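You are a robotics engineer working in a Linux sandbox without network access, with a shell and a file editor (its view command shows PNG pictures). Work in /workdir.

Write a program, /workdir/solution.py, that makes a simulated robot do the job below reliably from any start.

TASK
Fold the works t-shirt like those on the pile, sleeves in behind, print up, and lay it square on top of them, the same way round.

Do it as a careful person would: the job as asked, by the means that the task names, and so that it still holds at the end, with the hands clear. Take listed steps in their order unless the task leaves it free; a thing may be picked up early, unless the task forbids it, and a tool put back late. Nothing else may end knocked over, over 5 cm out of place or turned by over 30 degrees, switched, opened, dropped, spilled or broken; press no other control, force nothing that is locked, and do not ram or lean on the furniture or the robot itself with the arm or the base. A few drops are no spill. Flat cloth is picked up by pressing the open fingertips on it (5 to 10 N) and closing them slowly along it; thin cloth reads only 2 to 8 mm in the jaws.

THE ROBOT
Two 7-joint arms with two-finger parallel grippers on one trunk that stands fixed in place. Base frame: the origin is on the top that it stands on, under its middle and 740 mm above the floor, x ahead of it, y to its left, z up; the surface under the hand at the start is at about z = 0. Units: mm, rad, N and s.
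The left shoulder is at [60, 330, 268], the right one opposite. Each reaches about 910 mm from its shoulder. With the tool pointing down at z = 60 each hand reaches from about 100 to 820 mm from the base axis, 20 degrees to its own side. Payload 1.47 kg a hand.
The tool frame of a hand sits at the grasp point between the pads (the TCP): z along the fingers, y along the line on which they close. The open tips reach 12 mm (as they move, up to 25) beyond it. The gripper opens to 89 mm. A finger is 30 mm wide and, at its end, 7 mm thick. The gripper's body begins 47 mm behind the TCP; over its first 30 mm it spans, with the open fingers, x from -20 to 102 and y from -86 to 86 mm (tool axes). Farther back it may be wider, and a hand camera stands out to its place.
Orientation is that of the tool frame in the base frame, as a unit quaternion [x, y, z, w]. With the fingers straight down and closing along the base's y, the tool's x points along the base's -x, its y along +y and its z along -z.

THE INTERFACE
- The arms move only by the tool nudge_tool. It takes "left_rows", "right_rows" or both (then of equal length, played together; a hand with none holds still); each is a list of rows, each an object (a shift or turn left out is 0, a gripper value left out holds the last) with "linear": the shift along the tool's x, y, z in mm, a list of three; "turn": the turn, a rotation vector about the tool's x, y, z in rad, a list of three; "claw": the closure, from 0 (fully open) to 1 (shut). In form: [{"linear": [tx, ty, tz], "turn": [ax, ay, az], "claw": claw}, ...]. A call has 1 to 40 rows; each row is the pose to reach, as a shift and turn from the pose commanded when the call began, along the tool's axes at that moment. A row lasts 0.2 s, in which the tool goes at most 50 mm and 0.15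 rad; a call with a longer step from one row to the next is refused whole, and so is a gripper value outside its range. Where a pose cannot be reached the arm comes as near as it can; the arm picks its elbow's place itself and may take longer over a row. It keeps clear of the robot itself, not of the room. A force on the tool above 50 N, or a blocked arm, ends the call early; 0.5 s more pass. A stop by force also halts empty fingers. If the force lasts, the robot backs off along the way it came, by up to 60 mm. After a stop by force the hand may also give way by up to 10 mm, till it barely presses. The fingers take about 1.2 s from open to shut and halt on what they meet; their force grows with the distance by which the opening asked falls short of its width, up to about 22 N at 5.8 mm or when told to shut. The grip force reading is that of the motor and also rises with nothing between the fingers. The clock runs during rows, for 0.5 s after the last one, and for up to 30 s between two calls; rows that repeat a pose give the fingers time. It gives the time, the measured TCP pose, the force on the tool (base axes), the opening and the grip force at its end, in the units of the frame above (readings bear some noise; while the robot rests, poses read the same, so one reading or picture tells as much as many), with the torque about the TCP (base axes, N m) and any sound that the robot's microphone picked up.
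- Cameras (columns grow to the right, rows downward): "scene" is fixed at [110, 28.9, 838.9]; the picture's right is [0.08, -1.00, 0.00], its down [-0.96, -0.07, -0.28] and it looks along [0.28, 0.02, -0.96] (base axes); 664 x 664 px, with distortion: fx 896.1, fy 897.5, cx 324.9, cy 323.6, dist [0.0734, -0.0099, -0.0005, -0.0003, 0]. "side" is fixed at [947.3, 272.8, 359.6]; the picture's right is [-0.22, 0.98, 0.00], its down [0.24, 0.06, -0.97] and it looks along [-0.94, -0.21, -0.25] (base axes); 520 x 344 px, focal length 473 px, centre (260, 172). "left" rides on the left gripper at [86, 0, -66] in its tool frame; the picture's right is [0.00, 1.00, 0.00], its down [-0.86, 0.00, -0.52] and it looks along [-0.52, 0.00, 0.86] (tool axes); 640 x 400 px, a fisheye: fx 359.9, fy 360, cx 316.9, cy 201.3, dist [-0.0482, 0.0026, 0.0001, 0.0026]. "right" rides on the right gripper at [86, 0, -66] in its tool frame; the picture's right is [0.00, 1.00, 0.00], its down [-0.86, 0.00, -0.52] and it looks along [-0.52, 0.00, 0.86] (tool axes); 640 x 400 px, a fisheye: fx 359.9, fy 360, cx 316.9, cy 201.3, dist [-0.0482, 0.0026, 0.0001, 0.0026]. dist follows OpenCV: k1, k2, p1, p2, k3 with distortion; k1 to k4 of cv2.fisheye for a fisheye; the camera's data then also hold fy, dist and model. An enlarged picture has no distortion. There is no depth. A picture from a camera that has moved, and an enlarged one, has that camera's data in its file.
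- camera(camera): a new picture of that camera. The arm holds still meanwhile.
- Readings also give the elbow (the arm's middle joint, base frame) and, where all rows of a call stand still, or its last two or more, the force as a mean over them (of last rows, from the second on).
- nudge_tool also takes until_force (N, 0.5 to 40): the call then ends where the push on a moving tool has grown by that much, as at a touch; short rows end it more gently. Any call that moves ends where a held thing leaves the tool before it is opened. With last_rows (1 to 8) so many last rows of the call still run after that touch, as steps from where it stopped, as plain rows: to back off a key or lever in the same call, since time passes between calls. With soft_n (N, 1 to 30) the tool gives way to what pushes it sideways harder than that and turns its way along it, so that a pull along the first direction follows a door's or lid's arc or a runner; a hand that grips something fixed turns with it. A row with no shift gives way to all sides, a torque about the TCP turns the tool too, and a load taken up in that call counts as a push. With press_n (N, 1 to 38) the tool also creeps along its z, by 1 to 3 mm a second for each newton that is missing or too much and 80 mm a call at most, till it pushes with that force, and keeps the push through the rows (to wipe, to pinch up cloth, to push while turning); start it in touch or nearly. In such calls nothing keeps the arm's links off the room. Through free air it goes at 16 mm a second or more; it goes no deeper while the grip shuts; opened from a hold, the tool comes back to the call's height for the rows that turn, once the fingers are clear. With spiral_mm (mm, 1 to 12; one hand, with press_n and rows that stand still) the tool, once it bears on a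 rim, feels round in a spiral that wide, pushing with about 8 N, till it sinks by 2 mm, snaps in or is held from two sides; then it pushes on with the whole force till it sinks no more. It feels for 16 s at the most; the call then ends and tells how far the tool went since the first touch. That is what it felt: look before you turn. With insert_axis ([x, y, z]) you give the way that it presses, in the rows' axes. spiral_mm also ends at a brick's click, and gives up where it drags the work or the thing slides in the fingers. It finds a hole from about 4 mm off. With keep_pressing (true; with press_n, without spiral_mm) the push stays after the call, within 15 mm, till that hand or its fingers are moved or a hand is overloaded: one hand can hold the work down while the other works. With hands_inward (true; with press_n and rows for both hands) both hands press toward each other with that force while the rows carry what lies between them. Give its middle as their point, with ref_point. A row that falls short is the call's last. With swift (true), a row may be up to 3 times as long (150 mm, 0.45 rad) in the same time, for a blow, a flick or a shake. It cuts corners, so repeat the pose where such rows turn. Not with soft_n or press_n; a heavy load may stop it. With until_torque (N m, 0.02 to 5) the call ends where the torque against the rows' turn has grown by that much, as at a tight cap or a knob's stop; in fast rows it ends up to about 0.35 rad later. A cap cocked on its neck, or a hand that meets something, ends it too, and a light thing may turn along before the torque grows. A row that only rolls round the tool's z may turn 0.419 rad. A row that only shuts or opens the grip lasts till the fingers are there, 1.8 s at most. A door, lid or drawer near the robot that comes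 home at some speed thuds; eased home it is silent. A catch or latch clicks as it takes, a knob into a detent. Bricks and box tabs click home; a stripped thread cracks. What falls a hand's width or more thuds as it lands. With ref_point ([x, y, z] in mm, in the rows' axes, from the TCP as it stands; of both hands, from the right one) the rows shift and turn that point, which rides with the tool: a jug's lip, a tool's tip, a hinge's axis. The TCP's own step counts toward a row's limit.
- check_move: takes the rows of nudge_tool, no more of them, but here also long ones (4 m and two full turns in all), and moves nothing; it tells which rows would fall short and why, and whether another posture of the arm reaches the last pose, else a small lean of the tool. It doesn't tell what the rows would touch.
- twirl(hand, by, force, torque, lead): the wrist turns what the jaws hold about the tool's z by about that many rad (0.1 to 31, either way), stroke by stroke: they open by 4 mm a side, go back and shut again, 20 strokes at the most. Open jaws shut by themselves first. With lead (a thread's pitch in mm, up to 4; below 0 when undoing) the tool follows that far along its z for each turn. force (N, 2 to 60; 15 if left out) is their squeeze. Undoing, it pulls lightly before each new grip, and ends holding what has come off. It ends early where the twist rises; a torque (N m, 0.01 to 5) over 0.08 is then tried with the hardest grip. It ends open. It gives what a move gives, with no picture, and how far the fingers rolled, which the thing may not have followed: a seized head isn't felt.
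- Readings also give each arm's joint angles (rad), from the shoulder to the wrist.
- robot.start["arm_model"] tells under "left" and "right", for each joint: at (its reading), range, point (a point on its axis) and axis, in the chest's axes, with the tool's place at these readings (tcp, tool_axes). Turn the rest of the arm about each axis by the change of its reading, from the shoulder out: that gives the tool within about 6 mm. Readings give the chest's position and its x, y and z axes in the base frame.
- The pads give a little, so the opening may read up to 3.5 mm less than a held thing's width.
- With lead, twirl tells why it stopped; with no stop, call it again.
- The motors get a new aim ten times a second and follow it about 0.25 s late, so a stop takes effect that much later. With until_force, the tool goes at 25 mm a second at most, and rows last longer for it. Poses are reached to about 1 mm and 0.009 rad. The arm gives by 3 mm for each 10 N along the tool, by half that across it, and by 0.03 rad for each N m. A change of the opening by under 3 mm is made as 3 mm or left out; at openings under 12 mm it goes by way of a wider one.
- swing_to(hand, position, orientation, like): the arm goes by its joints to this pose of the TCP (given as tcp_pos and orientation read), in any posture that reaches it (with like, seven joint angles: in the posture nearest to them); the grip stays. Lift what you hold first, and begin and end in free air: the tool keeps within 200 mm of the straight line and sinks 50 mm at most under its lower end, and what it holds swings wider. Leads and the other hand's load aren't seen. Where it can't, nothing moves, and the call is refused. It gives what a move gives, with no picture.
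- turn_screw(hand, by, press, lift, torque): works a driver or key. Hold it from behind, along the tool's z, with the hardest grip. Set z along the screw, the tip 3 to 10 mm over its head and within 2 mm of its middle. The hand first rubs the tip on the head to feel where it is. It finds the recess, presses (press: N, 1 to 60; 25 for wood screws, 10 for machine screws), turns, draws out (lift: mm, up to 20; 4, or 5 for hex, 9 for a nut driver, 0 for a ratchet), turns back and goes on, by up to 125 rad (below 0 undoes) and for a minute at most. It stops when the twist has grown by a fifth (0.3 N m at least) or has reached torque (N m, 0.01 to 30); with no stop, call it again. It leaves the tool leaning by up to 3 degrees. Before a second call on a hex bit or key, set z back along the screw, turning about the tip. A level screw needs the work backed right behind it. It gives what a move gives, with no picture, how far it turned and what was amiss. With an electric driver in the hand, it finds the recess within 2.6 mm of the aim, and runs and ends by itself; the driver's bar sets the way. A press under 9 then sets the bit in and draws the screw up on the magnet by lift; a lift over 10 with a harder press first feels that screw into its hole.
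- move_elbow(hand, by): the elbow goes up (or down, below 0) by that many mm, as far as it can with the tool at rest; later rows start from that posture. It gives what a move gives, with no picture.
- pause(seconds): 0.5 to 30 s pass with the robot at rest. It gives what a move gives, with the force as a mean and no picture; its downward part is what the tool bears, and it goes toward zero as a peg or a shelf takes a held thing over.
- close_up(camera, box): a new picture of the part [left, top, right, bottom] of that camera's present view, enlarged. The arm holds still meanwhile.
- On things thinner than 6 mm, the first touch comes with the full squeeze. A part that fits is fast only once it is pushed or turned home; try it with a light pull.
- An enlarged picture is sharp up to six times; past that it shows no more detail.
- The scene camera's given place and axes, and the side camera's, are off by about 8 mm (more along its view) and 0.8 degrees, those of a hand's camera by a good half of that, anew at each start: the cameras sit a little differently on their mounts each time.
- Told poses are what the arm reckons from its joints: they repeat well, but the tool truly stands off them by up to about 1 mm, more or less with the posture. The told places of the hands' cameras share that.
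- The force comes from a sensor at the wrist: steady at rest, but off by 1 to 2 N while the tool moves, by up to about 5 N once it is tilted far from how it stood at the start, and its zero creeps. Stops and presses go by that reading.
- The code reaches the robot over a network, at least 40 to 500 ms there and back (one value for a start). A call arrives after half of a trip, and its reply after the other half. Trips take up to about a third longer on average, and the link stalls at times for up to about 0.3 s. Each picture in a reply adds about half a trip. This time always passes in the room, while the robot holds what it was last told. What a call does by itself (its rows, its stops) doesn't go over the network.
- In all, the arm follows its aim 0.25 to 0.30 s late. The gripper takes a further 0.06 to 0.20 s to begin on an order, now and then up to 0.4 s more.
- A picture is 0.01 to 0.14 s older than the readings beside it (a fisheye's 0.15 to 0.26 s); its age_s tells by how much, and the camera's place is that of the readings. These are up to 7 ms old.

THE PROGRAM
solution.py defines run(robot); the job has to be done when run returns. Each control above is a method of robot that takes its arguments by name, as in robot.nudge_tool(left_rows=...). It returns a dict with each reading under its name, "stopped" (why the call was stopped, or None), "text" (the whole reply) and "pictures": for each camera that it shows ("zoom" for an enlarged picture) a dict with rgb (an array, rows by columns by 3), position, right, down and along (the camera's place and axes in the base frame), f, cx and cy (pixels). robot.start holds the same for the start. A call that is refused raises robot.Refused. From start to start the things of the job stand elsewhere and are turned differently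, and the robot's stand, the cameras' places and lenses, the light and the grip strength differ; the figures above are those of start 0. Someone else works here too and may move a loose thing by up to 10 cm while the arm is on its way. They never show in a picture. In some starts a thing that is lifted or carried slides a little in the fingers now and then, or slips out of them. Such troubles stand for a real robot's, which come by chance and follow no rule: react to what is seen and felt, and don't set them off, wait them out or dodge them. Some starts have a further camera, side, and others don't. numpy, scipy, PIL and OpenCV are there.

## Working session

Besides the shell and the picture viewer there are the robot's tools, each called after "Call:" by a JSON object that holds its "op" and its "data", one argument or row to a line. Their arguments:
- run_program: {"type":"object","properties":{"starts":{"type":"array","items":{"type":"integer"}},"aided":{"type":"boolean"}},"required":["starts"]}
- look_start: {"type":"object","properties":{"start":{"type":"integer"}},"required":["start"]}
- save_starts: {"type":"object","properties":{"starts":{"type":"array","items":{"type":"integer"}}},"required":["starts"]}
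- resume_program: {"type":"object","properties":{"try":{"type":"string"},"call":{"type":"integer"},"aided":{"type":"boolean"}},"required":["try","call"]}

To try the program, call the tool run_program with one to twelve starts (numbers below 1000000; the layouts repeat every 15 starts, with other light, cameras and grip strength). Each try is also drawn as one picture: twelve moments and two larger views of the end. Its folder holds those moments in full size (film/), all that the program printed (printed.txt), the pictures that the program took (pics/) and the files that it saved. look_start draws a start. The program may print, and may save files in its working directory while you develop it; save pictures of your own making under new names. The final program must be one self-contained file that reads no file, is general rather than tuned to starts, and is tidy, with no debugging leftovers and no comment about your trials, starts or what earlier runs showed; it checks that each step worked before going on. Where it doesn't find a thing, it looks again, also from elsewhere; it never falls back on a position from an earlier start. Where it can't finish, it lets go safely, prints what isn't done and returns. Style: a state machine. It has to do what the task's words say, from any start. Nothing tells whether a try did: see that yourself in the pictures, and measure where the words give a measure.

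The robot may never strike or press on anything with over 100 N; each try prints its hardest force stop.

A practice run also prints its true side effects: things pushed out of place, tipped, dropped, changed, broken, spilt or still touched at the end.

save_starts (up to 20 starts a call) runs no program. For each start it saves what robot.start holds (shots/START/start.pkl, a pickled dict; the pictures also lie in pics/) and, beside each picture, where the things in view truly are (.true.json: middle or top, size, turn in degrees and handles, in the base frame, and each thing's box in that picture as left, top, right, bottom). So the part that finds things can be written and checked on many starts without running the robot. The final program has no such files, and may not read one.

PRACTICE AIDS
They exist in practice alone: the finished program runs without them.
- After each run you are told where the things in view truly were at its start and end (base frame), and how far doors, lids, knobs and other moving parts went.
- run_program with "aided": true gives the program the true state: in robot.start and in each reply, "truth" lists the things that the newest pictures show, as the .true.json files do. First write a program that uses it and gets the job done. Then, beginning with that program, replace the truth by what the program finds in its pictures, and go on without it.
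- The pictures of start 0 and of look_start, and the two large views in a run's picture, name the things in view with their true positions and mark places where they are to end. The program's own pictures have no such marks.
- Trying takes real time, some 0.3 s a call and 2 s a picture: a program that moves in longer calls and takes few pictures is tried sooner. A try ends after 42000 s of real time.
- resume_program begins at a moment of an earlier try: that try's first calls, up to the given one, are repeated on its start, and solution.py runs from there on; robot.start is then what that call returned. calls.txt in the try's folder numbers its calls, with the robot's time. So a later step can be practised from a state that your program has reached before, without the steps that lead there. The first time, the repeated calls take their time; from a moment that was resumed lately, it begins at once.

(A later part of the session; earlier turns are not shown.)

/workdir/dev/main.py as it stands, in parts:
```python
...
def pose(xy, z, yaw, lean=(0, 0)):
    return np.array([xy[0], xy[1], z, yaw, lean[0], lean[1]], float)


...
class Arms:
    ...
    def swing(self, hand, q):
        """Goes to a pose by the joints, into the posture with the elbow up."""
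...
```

```bash
cd /workdir; sed -n 1,520p dev/main.py
```

```text
"""Fold the t-shirt like those on the pile and lay it square on top of them.

The shirt is pinched at the shoulder and the hem on the line of one side fold and held up, so that this side and its
sleeve drop behind. Laid down with a reversal, it folds over the other side too and lies as a strip, print up. The strip
is then pinched at both edges on the line of the cross fold, lifted, turned and laid on the pile, collar first. Where
the right arm cannot reach that far, the left hand draws the folded shirt the rest of the way.

Lengths are in mm, angles in degrees. A hand's pose is [x, y, z, yaw, lean towards x, lean towards y].
"""
import re
from itertools import combinations

import cv2
import numpy as np
from scipy.optimize import least_squares
from scipy.spatial.transform import Rotation

HANDS = ("left", "right")
SHOULDER = {"left": np.array([60.0, 330, 268]), "right": np.array([60.0, -330, 268])}
YAW_MIDDLE = {"left": 152.0, "right": -175.0}   # yaw, from the arm's bearing, with the last joint in mid range
FINGERS_DOWN = np.diag([-1.0, 1.0, -1.0])
WIDE_OPEN = 89.0
TIP = 24.0              # from the TCP to the tips of the shut fingers
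LOW_REACH = 862.0       # level distance from its shoulder to which a hand brings its tips
PILE_TOP = 39.0
EDGE_X, COLLAR_Y = 265.0, -60.0     # where the shirt is laid between the folds: its folded side and its collar

RES, FAR, LEFT = 1.5, 690.0, 1050.0             # the top view: mm a cell, and its first cell
GRID = np.stack(np.meshgrid(np.arange(FAR, 40, -RES), np.arange(LEFT, -800, -RES), indexing="ij"), -1)
#DEV<
import time
LOG = open("log.txt", "w")
T0 = time.time()
TUNE = {}
def say(*a):
    print(*a, file=LOG, flush=True)
def rd(v):
    return np.round(np.asarray(v, float)).astype(int).tolist()
#DEV>


class Setback(Exception):
    """A step did not work out."""


# ---------------------------------------------------------------- geometry

def norm(v):
    return np.linalg.norm(v, axis=-1)


def unit(v):
    return np.asarray(v, float) / norm(v)


def bearing(v):
    return np.degrees(np.arctan2(v[1], v[0]))


def way(degrees):
    return np.array([np.cos(np.radians(degrees)), np.sin(np.radians(degrees))])


def nearest_turn(degrees, to, period=360):
    return to + (degrees - to + period / 2) % period - period / 2


def pose(xy, z, yaw, lean=(0, 0)):
    return np.array([xy[0], xy[1], z, yaw, lean[0], lean[1]], float)


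def shifted(q, xy=(0, 0), z=0):
    return q + [xy[0], xy[1], z, 0, 0, 0]


def axes(q):
    tilt = Rotation.from_rotvec(np.radians([q[5], -q[4], 0]))
    return (tilt * Rotation.from_euler("z", q[3], degrees=True)).as_matrix() @ FINGERS_DOWN


def wrist(hand, q):
    """The middle of the wrist, from the shoulder."""
    z = axes(q)[:, 2]
    w = q[:3] - 247 * z - SHOULDER[hand]
    return w - 76 * unit(w - (w @ z) * z)


def elbow_x(hand, q):
    w = wrist(hand, q)
    d, level = norm(w), norm(w[:2])
    rise = np.arctan2(w[2], level) + np.arccos(np.clip((298 ** 2 + d * d - 351 ** 2) / (2 * 298 * d), -1, 1))
    return SHOULDER[hand][0] + 298 * np.cos(rise) * w[0] / level


def eased(hand, q):
    """The pose, leaned so that the arm reaches it and the elbow stays off the back of the bench."""
    q = q.copy()
    out = unit(q[:2] - SHOULDER[hand][:2])
    while elbow_x(hand, q) < -60 and q[4:] @ out > -40:
        q[4:] -= out
    while norm(wrist(hand, q)) > 632 and q[4:] @ out < 110:
        q[4:] += out
    return q


def holding(hand, xy, z, yaw, lean=(0, 0)):
    """A pose with the fingertips at the given point."""
    q = pose(xy, z, yaw, lean)
    for _ in range(3):
        q[:3] = np.r_[xy, z] - TIP * axes(q)[:, 2]
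        q = eased(hand, q)
    return q


def pinching(hand, xy, z, yaw):
    """A pose with both fingertips on the surface at height z, leaned only about the line on which they close."""
    out = xy - SHOULDER[hand][:2]
    side = way(yaw) * np.sign(way(yaw) @ out)
    for lean in [-20] if norm(out) < 200 else range(0, 50, 5):
        q = pose(xy, z + 28, yaw, lean * side)
        if norm(wrist(hand, q)) < 630:
            break
    R = axes(q)
    q[2] = z - TIP * R[2, 2] + 15 * abs(R[2, 0])
    q[:2] -= 12 * R[:2, 2]
    return q


# ---------------------------------------------------------------- seeing

def camera_frame(picture):
    return np.array([picture["right"], picture["down"], picture["along"]], float).T


def corrected(picture, error):
    """The picture with its camera put right by a mount error: a shift in mm and a turn in tenths of a degree."""
    R = camera_frame(picture)
    right, down, along = (R @ Rotation.from_rotvec(np.radians(error[3:] / 10)).as_matrix()).T
    return dict(picture, position=picture["position"] + R @ error[:3], right=right, down=down, along=along)


def project(picture, points):
    """Columns and rows of points in a hand camera's fisheye picture."""
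    x, y, z = np.moveaxis((points - picture["position"]) @ camera_frame(picture), -1, 0)
    r = np.hypot(x, y) + 1e-9
    t = np.arctan2(r, z)
    scale = t * np.polyval([*picture["dist"][::-1], 1], t * t) / r
    column = np.where(t < 1.25, picture["cx"] + picture["f"] * x * scale, -1e4)
    return column.astype(np.float32), (picture["cy"] + picture["fy"] * y * scale).astype(np.float32)


def square(n):
    return np.ones((n, n), np.uint8)


class View:
    """A picture laid out on the level plane at height z, as if seen from above."""

    def __init__(self, picture, z):
        columns, rows = project(picture, np.dstack([GRID, np.full(GRID.shape[:2], z)]))
        rgb = cv2.remap(picture["rgb"], columns, rows, cv2.INTER_LINEAR).astype(np.float32)
        self.red, green, blue = np.moveaxis(cv2.GaussianBlur(rgb, (0, 0), 0.8), -1, 0)
        self.light = (self.red + green + blue) / 3
        self.blueness = (blue - self.red) / (blue + self.red + 20)
        self.cloth = cv2.morphologyEx((self.blueness > 0.1).astype(np.uint8), cv2.MORPH_OPEN, square(3))


def outlines(*views, least=30000):
    """The outlines of the cloth that any of the views shows."""
    cloth = np.max([view.cloth for view in views], axis=0)
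    found = cv2.findContours(cloth, cv2.RETR_EXTERNAL, cv2.CHAIN_APPROX_NONE)[0]
    return [GRID[c[:, 0, 1], c[:, 0, 0]] for c in found if cv2.contourArea(c) * RES ** 2 > least]


def area(outline):
    return cv2.contourArea(outline.astype(np.float32))


def middle(outline):
    m = cv2.moments(outline.astype(np.float32))
    return np.array([m["m10"], m["m01"]]) / m["m00"]


def outline_near(xy, *views):
    found = outlines(*views)
    if not found:
        raise Setback("no cloth in sight")
    return min(found, key=lambda outline: norm(middle(outline) - xy))


def furthest(points, degrees):
    return points[np.argmax(points @ way(degrees))]


def edge_point(outline, corner, distance, degrees):
    """Of the outline's points at this distance from a corner, the one furthest in the given direction."""
    return furthest(outline[abs(norm(outline - corner) - distance) < RES], degrees)


class Box:
    """A rectangle on the table. Its size is [along, across] its bearing."""

    def __init__(self, centre, turn, size):
        self.centre, self.turn, self.size = np.asarray(centre, float), turn, np.asarray(size, float)
        self.axes = np.array([way(turn), way(turn + 90)])

    @classmethod
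    def around(cls, points, about):
        turn = nearest_turn(cv2.minAreaRect(points.astype(np.float32))[2], about, 90)
        frame = cls((0, 0), turn, (0, 0))
        low, high = frame.local(points).min(0), frame.local(points).max(0)
        return cls(frame.point(*(low + high) / 2), turn, high - low)

    def local(self, points):
        return (points - self.centre) @ self.axes.T

    def point(self, along, across):
        return self.centre + np.array([along, across]) @ self.axes

    def __repr__(self): return f"Box({rd(self.centre)} {self.turn:.1f} {rd(self.size)})"  #DEV


def filled(outline):
    mask = np.zeros(GRID.shape[:2], np.uint8)
    return cv2.fillPoly(mask, [np.int32(([FAR, LEFT] - outline)[:, ::-1] / RES + 0.5)], 1)


def lettering(view, outline, about):
    """The box of the print inside an outline, or None."""
    inside = cv2.erode(filled(outline), square(7)) > 0
    white = inside & (view.red > 1.9 * np.median(view.red[inside])) & (abs(view.blueness) < 0.12)
    n, labels, stats, _ = cv2.connectedComponentsWithStats(cv2.morphologyEx(white.astype(np.uint8), cv2.MORPH_CLOSE, square(7)))
    if n < 2 or stats[1:, cv2.CC_STAT_AREA].max() * RES ** 2 < 2500:
        return None
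    return Box.around(GRID[labels == 1 + np.argmax(stats[1:, cv2.CC_STAT_AREA])], about)


def shared_points(a, b):
    """Spots on the cloth that two views both show, at their places in each."""
    def texture(view):
        log = np.log(view.light + 20)
        return np.clip(128 + 500 * (log - cv2.GaussianBlur(log, (0, 0), 8)), 0, 255).astype(np.uint8)

    clear = cv2.erode(((a.light > 45) & (b.light > 45)).astype(np.uint8), square(21)) & cv2.dilate(a.cloth, square(9))
    first, second = texture(a), texture(b)
    p = cv2.goodFeaturesToTrack(first, 150, 0.03, 10, mask=clear, blockSize=7)
    if p is None:
        return np.zeros((2, 0, 2))
    q, found, _ = cv2.calcOpticalFlowPyrLK(first, second, p, None, winSize=(21, 21), maxLevel=3)
    back = cv2.calcOpticalFlowPyrLK(second, first, q, None, winSize=(21, 21), maxLevel=3)[0]
    good = (found[:, 0] > 0) & (norm(back - p)[:, 0] < 0.5)
    return [FAR, LEFT] - RES * np.array([p[good, 0, ::-1], q[good, 0, ::-1]])


def mount_errors(shots, z=10):
    """The errors of the hand cameras' mounts with which the rays to shared spots meet best."""
    views = [View(picture, z) for _, picture in shots]
    pairs = [(i, j, *shared_points(views[i], views[j])) for i, j in combinations(range(len(shots)), 2)]

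    def rays(k, xy, errors):
        hand, told = shots[k]
        true = corrected(told, errors.reshape(2, 6)[HANDS.index(hand)])
        d = (np.c_[xy, np.full(len(xy), z)] - told["position"]) @ camera_frame(told) @ camera_frame(true).T
        slope = d[:, :2] / d[:, 2:]
        return true["position"][:2] + slope * (z - true["position"][2]), slope

    def misfit(errors):
        parts = [np.tile(errors / 40, 100)]     # small errors are likelier; spread out, this escapes the robust loss
        for i, j, in_i, in_j in pairs:
            (p, s), (q, t) = rays(i, in_i, errors), rays(j, in_j, errors)
            gap, spread = p - q, s - t
            rise = -(gap * spread).sum(1) / ((spread ** 2).sum(1) + 0.001)
            parts.append((gap + rise[:, None] * spread).ravel() / 3)
        return np.concatenate(parts)

    return dict(zip(HANDS, least_squares(misfit, np.zeros(12), loss="cauchy").x.reshape(2, 6)))


# ---------------------------------------------------------------- moving

def between(start, end, speed):
    """For each hand, the poses of the rows of a straight move."""
    rows = 1
    for hand in end:
        d = end[hand] - start[hand]
        turns = [Rotation.from_matrix(axes(start[hand] + s * d)) for s in np.linspace(0, 1, 9)]
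        turn = 8 * max((a.inv() * b).magnitude() for a, b in zip(turns, turns[1:]))
        rows = max(rows, int(np.ceil(norm(d[:3]) / (0.2 * speed))), int(np.ceil(turn / 0.145)))
    return {hand: list(np.linspace(start[hand], end[hand], rows + 1)[1:]) for hand in end}


class Arms:
    """Moves the hands by poses in the base frame and keeps the newest readings."""

    def __init__(self, robot):
        self.robot = robot
        self.readings = dict(robot.start)
        self.yaw = {hand: YAW_MIDDLE[hand] + bearing(self.position(hand) - SHOULDER[hand]) for hand in HANDS}
        self.calls = 0  #DEV

    def call(self, control, **arguments):
        self.calls += 1  #DEV
        try:
            reply = getattr(self.robot, control)(**arguments)
        except self.robot.Refused as refusal:
            raise Setback(f"a move was refused ({refusal})") from None
        self.readings.update(reply)
        if control != "camera": self.log(control[:5], reply)  #DEV
        return reply

    def position(self, hand):
        return np.array(self.readings[hand + "_tcp_pos"], float)

    def rotation(self, hand):
        return Rotation.from_quat(self.readings[hand + "_orientation"]).as_matrix()

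    def force(self, hand):
        return np.array(self.readings[hand + "_wrist_force"], float)

    def width(self, hand):
        return self.readings[hand + "_grip_width"]

    def at(self, hand):
        p, R = self.position(hand), self.rotation(hand)
        level = norm(R[:2, 2])
        lean = R[:2, 2] / max(level, 1e-9) * np.degrees(np.arctan2(level, -R[2, 2]))
        upright = axes(pose(p, 0, 0, lean)).T @ R
        return pose(p, p[2], nearest_turn(-bearing(upright[:, 0]), self.yaw[hand]), lean)

    def row(self, hand, q, opening):
        R = self.rotation(hand)
        row = {"linear": (R.T @ (q[:3] - self.position(hand))).tolist(),
               "turn": Rotation.from_matrix(R.T @ axes(q)).as_rotvec().tolist()}
        return row if opening is None else dict(row, claw=1 - opening / WIDE_OPEN)

    def play(self, paths, opening=None, **options):
        """Runs through a pose a row. After a row that falls short it carries on from where the hands are."""
        shortfalls = 0
        while any(paths.values()):
            rows = {hand + "_rows": [self.row(hand, q, opening) for q in path[:40]] for hand, path in paths.items()}
            reply = self.call("nudge_tool", **rows, **options)
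            short = [int(re.search(r"row (\d+)", why).group(1)) for key, why in reply.items() if "out of reach" in key]
            stop = reply["stopped"]
            if stop and "left the tool" in stop and min(self.width(hand) for hand in paths) > 20:
                short, stop = short + [int(re.search(r"row (\d+)", stop).group(1))], None   # open jaws came off a touch
            done = min(short + [len(path[:40]) for path in paths.values()])
            self.yaw.update({hand: path[done - 1][3] for hand, path in paths.items()})
            shortfalls += bool(short)
            if stop or shortfalls > 8:
                raise Setback(f"a move ended early ({stop or 'out of reach'})")
            paths = {hand: path[done:] for hand, path in paths.items()}
            if short and any(paths.values()):
                link = between({hand: self.at(hand) for hand in paths},
                               {hand: path[:2][-1] for hand, path in paths.items()}, 200)
                paths = {hand: link[hand] + path[2:] for hand, path in paths.items()}

    def go(self, *goals, speed=230, opening=None, **options):
        """Moves straight from goal to goal. Each gives a pose for the same hands."""
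        start = {hand: self.at(hand) for hand in goals[0]}
        paths = {hand: [] for hand in start}
        for goal in goals:
            end = {hand: eased(hand, q) if q[2] > 100 else q for hand, q in goal.items()}
            for hand, part in between(start, end, speed).items():
                paths[hand] += part
            start = end
        self.play(paths, opening, **options)

    def swing(self, hand, q):
        """Goes to a pose by the joints, into the posture with the elbow up."""
        q = eased(hand, q)
        towards, sign = bearing(wrist(hand, q)), -1 if hand == "left" else 1
        like = [sign * np.radians(towards), 0, 0, 1.7, 0, 1.4, -sign * np.radians(q[3] - towards - YAW_MIDDLE[hand])]
        self.call("swing_to", hand=hand, position=q[:3].tolist(), like=[float(v) for v in like],
                  orientation=Rotation.from_matrix(axes(q)).as_quat().tolist())
        self.yaw[hand] = q[3]

    def picture(self, hand):
        picture = self.call("camera", camera=hand)["pictures"][hand]
        return dict(picture, position=np.array(picture["position"], float))

    def hover(self, grips, opening):
        for hand, q in grips.items():
            y = max(q[1], 0) if hand == "left" else min(q[1], -200)
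            self.swing(hand, pose((max(q[0], 340), y), 230, q[3]))
        self.go({hand: shifted(q, z=100) for hand, q in grips.items()},
                {hand: shifted(q, z=45) for hand, q in grips.items()}, opening=opening)

    def pinch(self, grips, opening, press=7):
        self.go({hand: shifted(q, z=7) for hand, q in grips.items()}, speed=100, opening=opening)
        rows = [{"claw": 1 - opening / WIDE_OPEN}] * 3 + [{"claw": 1.0}]
        self.call("nudge_tool", **{hand + "_rows": rows for hand in grips}, press_n=press)

    def release(self, hands, opening=34):
        paths = {}
        for hand in hands:
            q = self.at(hand)
            back = 70 * unit([0, 0, 0.3] - axes(q)[:, 2])
            paths[hand] = [shifted(q, share * back[:2], share * back[2]) for share in (0, 0.12, 0.45, 1)]
        self.play(paths, opening)

    def tension(self):
        return (self.force("right") - self.force("left")) @ unit(self.position("left") - self.position("right")) / 2

    def tighten(self, tension, most):
        """Moves the hands apart until the cloth between them pulls so hard. Returns by how much."""
        gone = 0.0
        while self.tension() < tension - 0.4 and gone < most:
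            step = np.clip((tension - self.tension()) / 0.14, 6, 18)
            out = step / 2 * unit((self.position("left") - self.position("right"))[:2])
            self.go({"left": shifted(self.at("left"), out), "right": shifted(self.at("right"), -out)})
            gone += step
            say("   tension", round(gone), round(self.tension(), 1), round(norm(self.position("left") - self.position("right"))))  #DEV
        return gone
#DEV<

    def log(self, tag, reply):
        L = self.readings
        short = [k[:5] + " " + v[:110] for k, v in reply.items() if "out of reach" in k]
        say(f"#{self.calls} {tag} {L['time_s']:.0f}/{time.time()-T0:.0f}", *[f"|{rd(self.at(h))} F{self.force(h).round(1).tolist()} w{self.width(h)}".replace(", ", ",") for h in HANDS], short or "", (reply.get("stopped") or "")[:120], reply.get("sound") or "")

    def snap(self, *cams):
        for c in cams:
            if c in self.robot.start["pictures"]:
                self.call("camera", camera=c)
        self.truth()

    def truth(self):
        for t in self.readings.get("truth", []):
            if "own_corners" in t:
                say("   truth", *[str(rd(t[k])).replace(", ", ",") for k in ("own_corners", "neck", "top_z", "corners")])
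            elif "yaw" in t:
                say("   tpile", rd(t["centre"]), t["yaw"])
#DEV>


# ---------------------------------------------------------------- the job

def from_behind(y, x=380):
    """A viewing pose with the camera on the robot's side of the fingers."""
    return pose((x, y), 450, 0, (-22, 0))


def from_ahead(hand, xy, turn=0, lean=14):
    """A viewing pose with the camera on the far side of the fingers."""
    return pose(xy, 430, turn + (180 if hand == "left" else -180), lean * way(turn))


class Job:
    """Each state is a method that does one step, checks it and returns the next state."""

    def __init__(self, robot):
        self.arms = Arms(robot)
        self.errors = {hand: np.zeros(6) for hand in HANDS}

    def view(self, hand, z):
        return View(corrected(self.arms.picture(hand), self.errors[hand]), z)

    def survey(self):
        arms, shots = self.arms, []

        def shoot(hand, q):
            arms.swing(hand, q)
            shots.append((hand, arms.picture(hand)))
            return shots[-1][1]

        first = [shoot("left", from_behind(480)), shoot("right", from_behind(-50))]
        found = sorted(outlines(*[View(picture, 15) for picture in first]), key=area)
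        if len(found) < 2:
            raise Setback("the shirt and the pile are not both in sight")
        shirt, pile = found[-1], Box.around(found[-2], 0)
        shoot("right", from_ahead("right", (380, -220)))
        y = furthest(shirt, 50)[1]
        of_shirt = [shoot("left", from_behind(y)), shoot("left", from_ahead("left", (380, y)))]
        of_pile = shoot("left", from_ahead("left", pile.centre, pile.turn, 22))
        self.errors = mount_errors(shots)
        self.pile = Box.around(outline_near(pile.centre, View(corrected(of_pile, self.errors["left"]), 34)), 0)
        self.shirt = outline_near(middle(shirt), *[View(corrected(p, self.errors["left"]), 6) for p in of_shirt])
        say("pile", self.pile, "errors", {h: rd(e) for h, e in self.errors.items()})  #DEV
        return self.take_shirt

    def take_shirt(self):
        arms = self.arms
        corner, cuff = furthest(self.shirt, 50), furthest(self.shirt, 120)
        hem = bearing(edge_point(self.shirt, corner, 90, -20) - corner) + 90
        top = bearing(edge_point(self.shirt, cuff, 240, 180) - edge_point(self.shirt, cuff, 170, 180)) + 90
        at_hem = corner + 104 * way(hem - 90) - 20 * way(hem)
        at_shoulder = edge_point(self.shirt, cuff, TUNE["cuff"], 180) + 13 * way(top)
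        say("grips", rd(corner), rd(cuff), rd([hem, top]), rd(at_hem), rd(at_shoulder))  #DEV
        grips = {"left": pinching("left", at_shoulder, 0, top + 172), "right": pinching("right", at_hem, 0, hem - 90 * TUNE["sweep"])}
        if TUNE["sweep"]:
            grips["right"] = pinching("right", at_hem, 0, hem - 90)
        arms.hover(grips, TUNE["open1"])
        arms.snap("left", "right")  #DEV
        arms.pinch(grips, TUNE["open1"])
        if min(arms.width(hand) for hand in HANDS) < 1:
            raise Setback("a pinch came up empty")
        return self.fold_first_side

    def fold_first_side(self):
        arms = self.arms
        span = 600 if TUNE["sweep"] else 615
        yaw = {"left": 90, "right": -90 - 90 * TUNE["sweep"]}

        def spread(x, y, z, lean, up=0):
            return {"left": holding("left", (x, y), z, yaw["left"], (lean, 0)),
                    "right": holding("right", (x, y - span), z + up, yaw["right"], (lean, 0))}

        start = {hand: arms.at(hand) for hand in HANDS}
        y = COLLAR_Y - 45
        hang = spread(680, y + 130, 455, 55)
        halfway = {hand: pose((start[hand] + hang[hand])[:2] / 2, 370, (start[hand][3] + hang[hand][3]) / 2, (10, 0)) for hand in HANDS}
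        arms.go({"left": shifted(start["left"], z=80), "right": shifted(start["right"], z=60)}, halfway, hang)
        span += arms.tighten(TUNE["T"], 36)
        arms.go(spread(670, y, 400, 50), spread(640, y, 200, 35), spread(480, y, 90, 30, 30), spread(EDGE_X + 25, y, 16, TUNE["lean1"], TUNE["up"]), speed=200)
        arms.snap("side", "scene")  #DEV
        arms.release(["left"], 45)
        arms.go({"left": pose((380, 120), 260, 90)}, opening=WIDE_OPEN)
        self.shoulder, self.span = y, span
        return self.fold_hem
```

```bash
cd /workdir; sed -n 520,680p dev/main.py; cat dev/fake2.py; cat dev/vw.py; cat dev/build.py
```

```text
    def fold_hem(self):
        arms = self.arms
        start = arms.at("right")
        end = self.shoulder - TUNE["hem"]
        centre, radius = (self.shoulder - self.span + end) / 2, (end - self.shoulder + self.span) / 2
        goals = []
        for angle in (30, 60, 90, 120, 150):
            y, z = centre - radius * np.cos(np.radians(angle)), TUNE["arc"] * radius * np.sin(np.radians(angle)) + 15
            goals.append({"right": holding("right", (EDGE_X + 20 + TUNE["out"] * np.sin(np.radians(angle)), y), z, start[3], (0, -TUNE["flip"] * angle / 180))})
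        goals.append({"right": holding("right", (EDGE_X + TUNE["hemx"], end), 28, start[3], (0, -TUNE["flip"]))})
        arms.go(*goals, speed=TUNE["carry"])
        arms.snap("side", "scene")  #DEV
        arms.release(["right"], 45)
        arms.go({"right": pose((400, arms.position("right")[1] - 60), 260, start[3])}, opening=WIDE_OPEN)
        return self.fetch_pile

    def look_at_pile(self):
        self.arms.swing("left", from_ahead("left", self.pile.centre, self.pile.turn, 22))
        view = self.view("left", 34)
        view.cloth[np.any(abs(self.pile.local(GRID)) > self.pile.size / 2 + 35, axis=-1)] = 0
        self.pile = Box.around(outline_near(self.pile.centre, view), 0)
        self.arms.truth()  #DEV
        say("pile", self.pile)  #DEV

    def push_pile(self, goal):
        """Slides the pile sideways with both open fingertips against its lowest shirt."""
        arms, pile = self.arms, self.pile
        shift = goal - pile.centre
        side = np.sign(pile.axes[1] @ shift)
        normal = side * pile.axes[1]
        lean = 20 if side > 0 else 0
        touch = pile.centre - shift * pile.size[1] / 2 / (shift @ normal) - (14 + 0.2 * lean) * normal
        q = pose(touch, 21, pile.turn + 180 - 90 * side, lean * normal)
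        arms.swing("left", shifted(q, -40 * normal, 150))
        arms.go({"left": shifted(q, -40 * normal, 60)}, {"left": shifted(q, -25 * normal)}, opening=WIDE_OPEN)
        arms.go({"left": q}, {"left": shifted(q, shift)}, speed=110)
        arms.snap("left", "side")  #DEV
        arms.go({"left": shifted(q, shift - 30 * normal, 10)}, {"left": shifted(q, shift - 40 * normal, 150)})
        self.pile = Box(goal, pile.turn, pile.size)

    def fetch_pile(self):
        self.home = self.pile
        self.top = PILE_TOP
        goal = np.array([385.0, TUNE["pile_y"]])
        slant = np.clip(nearest_turn(bearing(goal - self.pile.centre) - self.pile.turn + 90, 0), -24, 24)
        heading = way(self.pile.turn - 90 + slant)
        goal = self.pile.centre + heading * (goal[1] - self.pile.centre[1]) / heading[1]
        say("goal", rd(goal), round(slant))  #DEV
        if TUNE.get("table"):
            self.pile, self.top = Box((385, TUNE["pile_y"]), 0, self.pile.size), 0
        else:
            self.push_pile(goal)
            self.look_at_pile()
            self.arms.swing("left", pose((380, 120), 300, 90))
        return self.take_packet

    def take_packet(self):
        arms = self.arms
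        arms.swing("right", from_ahead("right", (400, COLLAR_Y - 200)))
        view = self.view("right", 12)
        view.cloth[GRID[..., 1] > COLLAR_Y + 30] = 0
        outline = outline_near((450, COLLAR_Y - 200), view)
        arms.snap("side")  #DEV

        def edge(y):
            return outline[abs(outline[:, 1] - y) < 12, 0].min()

        fold = outline[outline[:, 0] < edge(COLLAR_Y - 270) + 45, 1].min()
        y = {"left": self.shoulder - TUNE["hem"] - TUNE["past"], "right": fold + 26}
        self.grips = {hand: np.array([edge(y[hand]) + TUNE["inset"], y[hand]]) for hand in HANDS}
        self.top_y = outline[outline[:, 0] < EDGE_X + 260, 1].max()
        say("packet corners", round(fold), round(self.top_y), {h: rd(g) for h, g in self.grips.items()})  #DEV
        self.turn = bearing(self.grips["right"] - self.grips["left"])
        grips = {hand: pinching(hand, self.grips[hand], 3, self.turn + (180 if hand == "left" else -180)) for hand in HANDS}
        for q in grips.values():
            q[4] += TUNE["tilt"]
            q[2] += 0.4 * TUNE["tilt"]
        arms.hover(grips, TUNE["open2"])
        arms.snap("left", "right")  #DEV
        arms.pinch(grips, TUNE["open2"])
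        if min(arms.width(hand) for hand in HANDS) < 1:
            raise Setback("a pinch came up empty")
        return self.lay_on_pile

    def lay_on_pile(self):
        arms, pile = self.arms, self.pile
        start = (self.grips["left"] + self.grips["right"]) / 2
        half = norm(self.grips["left"] - start) + TUNE["wider"] / 2
        along = (self.top_y - self.grips["left"][1] - 26) / 2

        def pair(xy, turn, z, lean=0):
            to_fold, tips = half * way(turn), lean * way(turn + 90)
            return {"left": holding("left", xy - to_fold, z, turn + 180, tips), "right": holding("right", xy + to_fold, z, turn - 180, tips)}

        def over_pile(u, h, lean=0):
            return pair(pile.point(along, u), pile.turn, self.top + h, lean)

        first, high = pile.point(along, TUNE["first"]), self.top + 510
        arms.go(pair(start + (10, 0), self.turn, 70), pair(start + (80, 10), self.turn, 220), pair(start + (140, 30), self.turn + 10, 400),
                pair(0.6 * (start + (140, 30)) + 0.4 * first, -50, high), pair(0.25 * (start + (140, 30)) + 0.75 * first, -15, high),
                over_pile(TUNE["first"], 505), speed=200)
        arms.snap("side", "scene")  #DEV
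        F, h = -141, TUNE["h"]
        arms.go(over_pile(TUNE["first"] - 15, 455), over_pile((TUNE["first"] + F) / 2 + 30, 340), over_pile(F + 50, h + 8), over_pile(F - 60, h + 3), speed=170)
        arms.snap("side", "scene")  #DEV
        arms.go(over_pile(F, h - 3, -5), over_pile(F + 92, h - 76, -10), over_pile(F + 184, h - 164, -TUNE["lean3"] * 0.7), over_pile(F + 256, 26, -TUNE["lean3"]), speed=160)
        arms.snap("side", "left")  #DEV
        arms.release(HANDS, 45)
        arms.go({"left": shifted(arms.at("left"), (40, 0), 70), "right": shifted(arms.at("right"), (0, -60), 90)}, opening=WIDE_OPEN)
        arms.swing("right", pose((430, -250), 300, -180, (0, 0)))
        return self.return_pile

    def look_at_packet(self):
        self.arms.swing("left", from_ahead("left", self.pile.centre, self.pile.turn, 22))
        view = self.view("left", self.top + 18)
        outline = outline_near(self.pile.centre, view)
        letters = lettering(view, outline, 0)
        self.arms.snap("side")  #DEV
        say("packet", Box.around(outline, 0), "print", letters, letters and rd(self.pile.local(letters.centre)))  #DEV

    def return_pile(self):
        self.look_at_packet()
        if not TUNE.get("table") and norm(self.home.centre - self.pile.centre) > 10:
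            self.push_pile(self.home.centre)
            self.look_at_packet()
        return None


def run(robot):
    job = Job(robot)
#DEV<
    t = [t for t in robot.start["truth"] if "own_corners" in t][0]
    TUNE.update(cuff=216, T=2.5, sweep=1, open1=55, lean1=25, up=50, hem=25, hemx=15, arc=0.85, out=20, flip=0, carry=220, pile_y=190, past=5, inset=18, tilt=6, open2=60,
                wider=6, first=130, h=256, lean3=15)
    TUNE.update(VARIANTS[LAYOUTS.index((int(t["centre"][0]), int(t["centre"][1])))])
    say(TUNE)
#DEV>
    state = job.survey
    try:
        while state:
            say("==", state.__name__)  #DEV
            state = state()
    except Setback as setback:
        print(f"Not done: {setback}")
        say("SETBACK", setback)  #DEV
        job.arms.snap("side", "scene")  #DEV
#DEV<
LAYOUTS = [(329,128),(327,36),(319,43),(308,-146),(333,86),(345,77),(343,70),(320,-158),(348,75),(325,-90),(342,-59),(326,44),(309,-99),(317,69),(332,46)]
ABOVE = dict(sweep=0, flip=55, hem=15)
VARIANTS = {0: {}, 1: dict(ABOVE), 2: dict(table=1, arc=0.5, tilt=0), 3: dict(arc=0.95, out=0, tilt=12), 5: dict(ABOVE, table=1, arc=0.6, tilt=12), 6: dict(table=1, carry=245, arc=0.95, out=70, first=200, pile_y=100),
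  7: dict(ABOVE, flip=0, hem=0, tilt=0), 9: dict(up=0, arc=0.65, open2=75, inset=24), 10: dict(ABOVE, up=0, open2=75, inset=24), 12: dict(up=0, hem=15, past=0, wider=12, lean3=25),
  13: dict(table=1, hem=40, past=10, first=200, pile_y=100), 14: dict(lean1=0, lean3=0, wider=0)}
#DEV>
"""Kinematic stand-in with drawn pictures: python3 fake2.py START"""
import sys, runpy, numpy as np, cv2, glob, json
from fake import Fake, PILES
from scipy.spatial.transform import Rotation as Rot
import vw
G=runpy.run_path('/workdir/solution.py')
class Fake2(Fake):
    def __init__(s,n):
        super().__init__(n); s.n=n; s.pc=np.array(PILES[n][:2],float); s.opened=0; s.shut=False
        s.start['pictures']={k:v for k,v in s.start['pictures'].items() if k in('left','right')}
        s.real={h:[vw.load(f) for f in vw.pics(11,n,h)] for h in ('left','right')}
        v=vw.ortho(s.real['left'][3],6,(-100,800),(-900,1100),2.0).copy(); b=v.astype(float); m=((b[...,2]-b[...,0])/(b[...,2]+b[...,0]+20)>.1).astype(np.uint8)
        c=max(cv2.findContours(m,cv2.RETR_EXTERNAL,cv2.CHAIN_APPROX_NONE)[0],key=cv2.contourArea); s.shirt=c
    def nudge_tool(s,**k):
        p0=np.array(s.cur['left_tcp_pos']); r=super().nudge_tool(**k)
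        if abs(s.cur['left_tcp_pos'][2]-21)<.1 and len(k.get('left_rows',[]))>8 and abs(p0[2]-21)<.1: d=np.array(s.cur['left_tcp_pos'])[:2]-p0[:2]; s.pc=s.pc+d*(1-25/np.linalg.norm(d))
        if 'press_n' in k: s.opened+=1; s.y=s.cur['left_tcp_pos'][1]
        if s.opened==1 and s.cur['left_grip_width']<10: s.y=s.cur['left_tcp_pos'][1]
        d=np.array(s.cur['left_tcp_pos'])-s.cur['right_tcp_pos']; L=np.linalg.norm(d)
        T=max(0,(L-(605 if s.opened==1 else 236))*.4); s.cur['left_wrist_force']=list(-T*d/L); s.cur['right_wrist_force']=list(T*d/L)
        for h in ('left','right'):
            if k.get(h+'_rows'):
                R=Rot.from_quat(s.cur[h+'_orientation']).as_matrix(); z=R[:,2]; w=np.array(s.cur[h+'_tcp_pos'])-247*z-G['SHOULDER'][h]; w=w-76*G['unit'](w-(w@z)*z)
                if np.linalg.norm(w)>640: print('far',h,np.round(s.cur[h+'_tcp_pos']),np.linalg.norm(w).round())
        return dict(s.cur)
    def camera(s,camera):
        im=np.zeros((450,1000,3),np.uint8); im[:]=(200,175,150)
        def rect(c,t,L,W,col):
            a=G['way'](t); l=G['way'](t+90); p=np.array([c+i*L/2*a+j*W/2*l for i,j in((1,1),(1,-1),(-1,-1),(-1,1))])
            cv2.fillPoly(im,[np.int32(([800,1100]-p)[:,::-1]/2)],col)
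        P=PILES[s.n]; pc=s.pc; rect(pc,P[2]-90,355,280,(60,100,150)); rect(pc,P[2]-90,50,180,(230,230,230))
        if s.opened==0: cv2.fillPoly(im,[s.shirt],(60,100,150))
        if s.opened==1: rect(np.array([460,-240]),90,360,390,(60,100,150))
        R=Rot.from_quat(s.cur[camera+'_orientation']).as_matrix(); p=np.array(s.cur[camera+'_tcp_pos'])
        pic=dict(position=p+R@[86,0,-66],right=R@[0,1,0],down=R@[-.856,0,-.517],along=R@[-.517,0,.856],f=360,fy=360,cx=320,cy=200,dist=[0,0,0,0],model='fisheye')
        u,v=np.meshgrid((np.arange(640)-320)/360,(np.arange(400)-200)/360); t=np.hypot(u,v)+1e-9
        d=np.dstack([u*np.sin(t)/t,v*np.sin(t)/t,np.cos(t)])@G['camera_frame'](pic).T
        X=pic['position']+d*(-pic['position'][2]/np.minimum(d[...,2:],-1e-3))
        pic['rgb']=cv2.remap(im,((1100-X[...,1])/2).astype(np.float32),((800-X[...,0])/2).astype(np.float32),cv2.INTER_LINEAR)
        return dict(s.cur,pictures={camera:pic})
if __name__=='__main__':
    for n in sys.argv[1:]:
        print('=====',n); runpy.run_path('/workdir/solution.py')['run'](Fake2(int(n))); print(*[l[:200] for l in open('log.txt') if l.split()[0] in('goal','pile','SETBACK')], open('log.txt').readlines()[-1][:50].strip())
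import sys, json, glob, os
from lib import *
from PIL import Image
def load(path):
    p=json.load(open(path[:-4]+'.json'))
    for k in ('position','right','down','along'): p[k]=np.array(p[k],float)
    p['rgb']=np.array(Image.open(path).convert('RGB'))
    return p
def grid(im,xr,yr,res,step=100):
    im=im.copy()
    for x in range(int(np.ceil(xr[0]/step))*step,int(xr[1])+1,step):
        r=int((xr[1]-x)/res); 
        cv2.putText(im,str(x),(2,r+4),0,0.4,(255,0,0),1)
        for y in range(int(np.ceil(yr[0]/step))*step,int(yr[1])+1,step):
            c=int((yr[1]-y)/res); cv2.drawMarker(im,(c,r),(255,0,0),cv2.MARKER_CROSS,5,1)
    for y in range(int(np.ceil(yr[0]/step))*step,int(yr[1])+1,step):
        c=int((yr[1]-y)/res); cv2.putText(im,str(y),(c-14,12),0,0.4,(255,0,0),1)
    return im
def omap(path,z=3,xr=(-50,750),yr=(-700,950),res=1.5):
    return grid(ortho(load(path),z,xr,yr,res),xr,yr,res)
def save(im,name='/workdir/pics/v.png'): Image.fromarray(im).save(name)
def tile(ims,cols):
    h=max(i.shape[0] for i in ims); w=max(i.shape[1] for i in ims)
    rows=(len(ims)+cols-1)//cols
    M=np.zeros((h*rows,w*cols,3),np.uint8)
    for k,i in enumerate(ims): M[(k//cols)*h:(k//cols)*h+i.shape[0],(k%cols)*w:(k%cols)*w+i.shape[1]]=i
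    return M
def pics(run,start,cam='*'):
    return sorted(f for f in glob.glob(f'/workdir/runs/{run:03d}_start{start}/pics/*_{cam}.png'))
def label(im,t):
    im=np.ascontiguousarray(im); cv2.putText(im,str(t),(30,im.shape[0]-8),0,0.6,(255,255,0),2); return im
def fit(im,h):
    return cv2.resize(im,(int(im.shape[1]*h/im.shape[0]),h),interpolation=cv2.INTER_AREA)
def both(fl,fr,z=3,xr=(50,720),yr=(-620,480),res=2.0):
    a,c=ortho(load(fl),z,xr,yr,res),ortho(load(fr),z,xr,yr,res)
    ys=np.arange(yr[1],yr[0],-res)[None,:]
    mid=(load(fl)['position'][1]+load(fr)['position'][1])/2
    da,dc=a.max(2)<45,c.max(2)<45
    use=np.where(da&~dc,False,np.where(dc&~da,True,ys>mid))
    return grid(np.where(use[...,None],a,c),xr,yr,res)
def start_truth(s):
    for f in glob.glob(f'/workdir/shots/{s%15}/pics/*.true.json'):
        for t in json.load(open(f))['things']:
            if 'own_corners' in t: return t
def mark(im,p,xr,yr,res,c=(255,255,0),r=3):
    cv2.circle(im,(int(round((yr[1]-p[1])/res)),int(round((xr[1]-p[0])/res))),r,c,1)
import ast,re
def errs(run,s):
    for l in open(f'/workdir/runs/{run:03d}_start{s}/log.txt'):
        if 'errors' in l: return {k:np.array(v,float) for k,v in ast.literal_eval(l.split('errors')[1].strip()).items()}
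def cload(f):
    import cal
    m=re.search(r'(\d+)_start(\d+)',f); p=load(f)
    return cal.corrected(p,errs(int(m[1]),int(m[2]))['left' if 'left' in os.path.basename(f) else 'right'])
def cmap(f,z,xr,yr,res): return grid(ortho(cload(f),z,xr,yr,res),xr,yr,res)
def cboth(fl,fr,z,xr,yr,res):
    pl,pr=cload(fl),cload(fr); a,c=ortho(pl,z,xr,yr,res),ortho(pr,z,xr,yr,res)
    ys=np.arange(yr[1],yr[0],-res)[None,:]; mid=(pl['position'][1]+pr['position'][1])/2
    da,dc=a.max(2)<45,c.max(2)<45
    return grid(np.where(np.where(da&~dc,False,np.where(dc&~da,True,ys>mid))[...,None],a,c),xr,yr,res)
def high(run,s,cam): return [f for f in pics(run,s,cam)[1:] if json.load(open(f[:-4]+'.json'))['position'][2]>480]
import re,sys
s=open('/workdir/dev/main.py').read()
if len(sys.argv)>1:
    s=re.sub(r'#DEV<\n.*?#DEV>\n','',s,flags=re.S)
    s=''.join(l for l in s.splitlines(True) if '#DEV' not in l)
    s=re.sub(r'\n{4,}','\n\n\n',s).rstrip()+'\n'
open('/workdir/solution.py','w').write(s)
```

```bash
cd /workdir/dev; python3 - <<'E'
s=open('main.py').read()
s=s.replace("""            self.swing(hand, pose((max(q[0], 340), y), 230, q[3]))""","""            self.swing(hand, pose((max(q[0], 340), y), 230, q[3] if hand == "left" else min(q[3], 0)))""")
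open('main.py','w').write(s)
E
python3 build.py; python3 fake2.py 7 12 13 14 0 2>&1 | tail -40
```

```text
===== 7
pile Box([411, 431] 17.0 [334, 264]) errors {'left': [0, 0, 0, 0, 0, 0], 'right': [0, 0, 0, 0, 0, 0]}
 goal [385, 190] -23
 pile Box([393, 191] 17.1 [333, 264])
 packet Box([406, 430] 17.0 [319, 251]) print Box([
===== 12
pile Box([360, 446] 0.0 [333, 261]) errors {'left': [0, 0, 0, 0, 0, 0], 'right': [0, 0, 0, 0, 0, 0]}
 goal [385, 190] 6
 pile Box([383, 192] 0.0 [332, 261])
 packet Box([365, 444] 0.0 [316, 249]) print Box([3
===== 13
pile Box([333, 576] -5.1 [335, 264]) errors {'left': [0, 0, 0, 0, 0, 0], 'right': [0, 0, 0, 0, 0, 0]}
 goal [385, 100] 11
 packet Box([333, 561] -5.0 [346, 272]) print Box([
===== 14
pile Box([381, 641] 20.2 [333, 263]) errors {'left': [0, 0, 0, 0, 0, 0], 'right': [0, 0, 0, 0, 0, 0]}
 goal [385, 190] -20
 pile Box([392, 192] 20.1 [334, 264])
 packet Box([378, 640] 20.0 [319, 250]) print Box([
===== 0
pile Box([401, 670] -8.1 [335, 263]) errors {'left': [0, 0, 0, 0, 0, 0], 'right': [0, 0, 0, 0, 0, 0]}
 goal [385, 190] 6
 pile Box([383, 191] -7.8 [335, 265])
 packet Box([406, 670] -7.9 [319, 252]) print Box([
```

Call:
{"op": "run_program", "data": {
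  "starts": [0,1,2,3,5,6,7,9,10,12,13,14],
  "aided": true
}}

```text
start 0: the program ran to its end; ended at 134 s after 74 calls; force stops 0; side effects: none; picture: runs/015_start0/film.png
truly, at the start (base frame, mm): blue works t-shirt middle [329.0, 128.0, 12.0], its own corners (two of the hem, then the upper outer ends) [[611.0, -99.0, 10.0], [572.0, 330.0, 2.0], [193.0, 444.0, 7.0], [191.0, -84.0, 40.0]], the middle of its top edge [181.0, 147.0, 2.0], 56% lying open
truly, at the end (base frame, mm): blue works t-shirt middle [521.0, 665.0, 51.0], its own corners (two of the hem, then the upper outer ends) [[609.0, 801.0, 45.0], [304.0, 743.0, 41.0], [508.0, 609.0, 46.0], [663.0, 760.0, -32.0]], the middle of its top edge [487.0, 631.0, 41.0], 25% lying open; folded works t-shirt middle [407.0, 673.0, 29.0], turned 82.0 degrees; folded works t-shirt middle [392.0, 647.0, 9.0], turned 83.0 degrees

start 1: the program ran to its end; ended at 66 s after 40 calls; force stops 0; side effects: none; picture: runs/015_start1/film.png
truly, at the start (base frame, mm): blue works t-shirt middle [327.0, 36.0, 12.0], its own corners (two of the hem, then the upper outer ends) [[621.0, -176.0, 10.0], [561.0, 250.0, 2.0], [176.0, 345.0, 7.0], [201.0, -183.0, 40.0]], the middle of its top edge [179.0, 47.0, 2.0], 56% lying open; folded works t-shirt middle [350.0, 607.0, 29.0], turned 75.0 degrees; folded works t-shirt middle [338.0, 612.0, 9.0], turned 72.0 degrees
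truly, at the end (base frame, mm): blue works t-shirt middle [401.0, -261.0, 10.0], its own corners (two of the hem, then the upper outer ends) [[284.0, -420.0, 2.0], [285.0, -184.0, 53.0], [463.0, -198.0, 12.0], [663.0, -253.0, -69.0]], the middle of its top edge [394.0, -91.0, 2.0], 35% lying open
Not done: a move ended early (out of reach)

start 2: the program ran to its end; ended at 97 s after 57 calls; force stops 0; side effects: none; picture: runs/015_start2/film.png
truly, at the start (base frame, mm): blue works t-shirt middle [319.0, 43.0, 12.0], its own corners (two of the hem, then the upper outer ends) [[592.0, -194.0, 10.0], [570.0, 236.0, 2.0], [196.0, 365.0, 7.0], [173.0, -164.0, 40.0]], the middle of its top edge [172.0, 68.0, 2.0], 56% lying open; folded works t-shirt middle [311.0, 610.0, 29.0], turned 99.0 degrees; folded works t-shirt middle [295.0, 606.0, 9.0], turned 96.0 degrees
truly, at the end (base frame, mm): blue works t-shirt middle [504.0, 202.0, 24.0], its own corners (two of the hem, then the upper outer ends) [[464.0, 146.0, 14.0], [320.0, 291.0, 10.0], [599.0, 149.0, 5.0], [536.0, 363.0, 1.0]], the middle of its top edge [548.0, 204.0, 2.0], 24% lying open

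start 3: the program ran to its end; ended at 90 s after 50 calls; force stops 0; side effects: wt pile was pushed out of place; picture: runs/015_start3/film.png
truly, at the start (base frame, mm): blue works t-shirt middle [308.0, -146.0, 12.0], its own corners (two of the hem, then the upper outer ends) [[613.0, -341.0, 10.0], [528.0, 81.0, 2.0], [139.0, 154.0, 7.0], [194.0, -372.0, 40.0]], the middle of its top edge [159.0, -143.0, 2.0], 56% lying open; folded works t-shirt middle [366.0, 401.0, 29.0], turned 98.0 degrees
truly, at the end (base frame, mm): blue works t-shirt middle [396.0, -281.0, 11.0], its own corners (two of the hem, then the upper outer ends) [[238.0, -399.0, 15.0], [339.0, -179.0, 26.0], [451.0, -205.0, 11.0], [666.0, -297.0, -76.0]], the middle of its top edge [408.0, -112.0, 2.0], 36% lying open; folded works t-shirt middle [388.0, 186.0, 29.0], turned 100.0 degrees; folded works t-shirt middle [372.0, 180.0, 9.0], turned 97.0 degrees
Not done: a move ended early (stopped in row 1 (right hand): the arm was blocked (forearm on something outside); the commanded pose is now the measured one)

start 5: the program ran to its end; ended at 71 s after 40 calls; force stops 0; side effects: none; picture: runs/015_start5/film.png
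truly, at the start (base frame, mm): blue works t-shirt middle [345.0, 77.0, 12.0], its own corners (two of the hem, then the upper outer ends) [[637.0, -137.0, 10.0], [580.0, 289.0, 2.0], [197.0, 388.0, 7.0], [216.0, -137.0, 40.0]], the middle of its top edge [197.0, 90.0, 2.0], 57% lying open; folded works t-shirt middle [360.0, 627.0, 29.0], turned 88.0 degrees; folded works t-shirt middle [343.0, 638.0, 9.0], turned 85.0 degrees
truly, at the end (base frame, mm): blue works t-shirt middle [402.0, -254.0, 9.0], its own corners (two of the hem, then the upper outer ends) [[273.0, -408.0, 2.0], [278.0, -184.0, 41.0], [461.0, -179.0, 10.0], [663.0, -261.0, -72.0]], the middle of its top edge [405.0, -87.0, 2.0], 36% lying open
Not done: a move ended early (out of reach)

start 6: the program ran to its end; ended at 126 s after 59 calls; force stops 0; side effects: none; picture: runs/015_start6/film.png
truly, at the start (base frame, mm): blue works t-shirt middle [343.0, 70.0, 12.0], its own corners (two of the hem, then the upper outer ends) [[642.0, -133.0, 10.0], [570.0, 291.0, 2.0], [183.0, 375.0, 7.0], [222.0, -152.0, 41.0]], the middle of its top edge [194.0, 78.0, 2.0], 57% lying open
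truly, at the end (base frame, mm): blue works t-shirt middle [473.0, 112.0, 22.0], its own corners (two of the hem, then the upper outer ends) [[537.0, 246.0, 13.0], [297.0, 201.0, 1.0], [412.0, -3.0, 1.0], [588.0, 220.0, 4.0]], the middle of its top edge [469.0, 60.0, 2.0], 24% lying open

start 7: the program ran to its end; ended at 58 s after 29 calls; force stops 0; side effects: wt shirt is still touched; picture: runs/015_start7/film.png
truly, at the start (base frame, mm): blue works t-shirt middle [320.0, -158.0, 12.0], its own corners (two of the hem, then the upper outer ends) [[641.0, -325.0, 10.0], [519.0, 88.0, 2.0], [125.0, 126.0, 7.0], [226.0, -393.0, 41.0]], the middle of its top edge [171.0, -168.0, 2.0], 56% lying open
truly, at the end (base frame, mm): blue works t-shirt middle [421.0, -405.0, 5.0], its own corners (two of the hem, then the upper outer ends) [[550.0, -705.0, -88.0], [362.0, -736.0, 12.0], [460.0, -201.0, 12.0], [660.0, -268.0, -80.0]], the middle of its top edge [405.0, -106.0, 2.0], 64% lying open; folded works t-shirt middle [406.0, 429.0, 29.0], turned 107.0 degrees; folded works t-shirt middle [390.0, 432.0, 9.0], turned 104.0 degrees
Not done: a move ended early (stopped in row 1 (right hand): the arm was blocked (forearm on something outside); the commanded pose is now the measured one)

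start 9: the program ran to its end; ended at 79 s after 47 calls; force stops 0; side effects: wt pile was pushed out of place; picture: runs/015_start9/film.png
truly, at the start (base frame, mm): blue works t-shirt middle [325.0, -90.0, 12.0], its own corners (two of the hem, then the upper outer ends) [[606.0, -318.0, 10.0], [570.0, 110.0, 2.0], [192.0, 228.0, 7.0], [186.0, -301.0, 40.0]], the middle of its top edge [178.0, -70.0, 2.0], 56% lying open
truly, at the end (base frame, mm): blue works t-shirt middle [413.0, -265.0, 9.0], its own corners (two of the hem, then the upper outer ends) [[338.0, -416.0, 9.0], [315.0, -202.0, 47.0], [463.0, -182.0, 9.0], [665.0, -272.0, -87.0]], the middle of its top edge [420.0, -87.0, 2.0], 36% lying open; folded works t-shirt middle [389.0, 187.0, 29.0], turned 95.0 degrees; folded works t-shirt middle [373.0, 185.0, 9.0], turned 93.0 degrees
Not done: a move ended early (stopped in row 8 (right hand): the arm was blocked; the commanded pose is now the measured one)

start 10: the program ran to its end; ended at 53 s after 28 calls; force stops 0; side effects: wt shirt is still touched; picture: runs/015_start10/film.png
truly, at the start (base frame, mm): blue works t-shirt middle [342.0, -59.0, 12.0], its own corners (two of the hem, then the upper outer ends) [[631.0, -277.0, 10.0], [581.0, 150.0, 2.0], [199.0, 254.0, 8.0], [211.0, -277.0, 41.0]], the middle of its top edge [196.0, -43.0, 2.0], 57% lying open
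truly, at the end (base frame, mm): blue works t-shirt middle [433.0, -386.0, 2.0], its own corners (two of the hem, then the upper outer ends) [[604.0, -765.0, 2.0], [383.0, -723.0, 7.0], [464.0, -182.0, 14.0], [658.0, -226.0, -84.0]], the middle of its top edge [396.0, -92.0, 2.0], 69% lying open; folded works t-shirt middle [358.0, 479.0, 29.0], turned 79.0 degrees; folded works t-shirt middle [344.0, 488.0, 9.0], turned 76.0 degrees
Not done: a move ended early (stopped in row 1 (right hand): the arm was blocked (forearm on something outside); the commanded pose is now the measured one)

start 12: the program ran to its end; ended at 141 s after 74 calls; force stops 0; side effects: none; picture: runs/015_start12/film.png
truly, at the start (base frame, mm): blue works t-shirt middle [309.0, -99.0, 12.0], its own corners (two of the hem, then the upper outer ends) [[618.0, -289.0, 10.0], [526.0, 132.0, 2.0], [136.0, 198.0, 7.0], [199.0, -327.0, 40.0]], the middle of its top edge [161.0, -99.0, 2.0], 57% lying open
truly, at the end (base frame, mm): blue works t-shirt middle [459.0, 461.0, 53.0], its own corners (two of the hem, then the upper outer ends) [[511.0, 590.0, 45.0], [219.0, 501.0, 42.0], [496.0, 400.0, 46.0], [567.0, 592.0, 1.0]], the middle of its top edge [436.0, 401.0, 43.0], 25% lying open; folded works t-shirt middle [354.0, 442.0, 29.0], turned 92.0 degrees; folded works t-shirt middle [343.0, 423.0, 9.0], turned 91.0 degrees

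start 13: the program ran to its end; ended at 83 s after 40 calls; force stops 0; side effects: none; picture: runs/015_start13/film.png
truly, at the start (base frame, mm): blue works t-shirt middle [317.0, 69.0, 12.0], its own corners (two of the hem, then the upper outer ends) [[583.0, -177.0, 10.0], [574.0, 253.0, 2.0], [204.0, 394.0, 7.0], [165.0, -133.0, 40.0]], the middle of its top edge [171.0, 98.0, 2.0], 57% lying open; folded works t-shirt middle [328.0, 576.0, 29.0], turned 85.0 degrees; folded works t-shirt middle [312.0, 591.0, 9.0], turned 82.0 degrees
truly, at the end (base frame, mm): blue works t-shirt middle [397.0, -291.0, 11.0], its own corners (two of the hem, then the upper outer ends) [[270.0, -413.0, 11.0], [297.0, -202.0, 60.0], [453.0, -217.0, 9.0], [664.0, -274.0, -61.0]], the middle of its top edge [381.0, -122.0, 2.0], 35% lying open
Not done: a move ended early (stopped in row 8 (right hand): the arm was blocked (forearm on something outside); the commanded pose is now the measured one)

start 14: the program ran to its end; ended at 133 s after 64 calls; force stops 0; side effects: wt pile was pushed out of place; wt shirt is still touched; picture: runs/015_start14/film.png
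truly, at the start (base frame, mm): blue works t-shirt middle [332.0, 46.0, 12.0], its own corners (two of the hem, then the upper outer ends) [[632.0, -156.0, 10.0], [558.0, 267.0, 2.0], [171.0, 351.0, 7.0], [212.0, -177.0, 40.0]], the middle of its top edge [183.0, 53.0, 2.0], 56% lying open
truly, at the end (base frame, mm): blue works t-shirt middle [477.0, 137.0, 151.0], its own corners (two of the hem, then the upper outer ends) [[338.0, 168.0, 55.0], [396.0, 75.0, 244.0], [412.0, 100.0, 112.0], [431.0, 334.0, 40.0]], the middle of its top edge [346.0, 21.0, 157.0], 23% lying open; folded works t-shirt middle [415.0, 198.0, 29.0], turned 114.0 degrees; folded works t-shirt middle [402.0, 206.0, 9.0], turned 112.0 degrees
Not done: a move ended early (out of reach)
```

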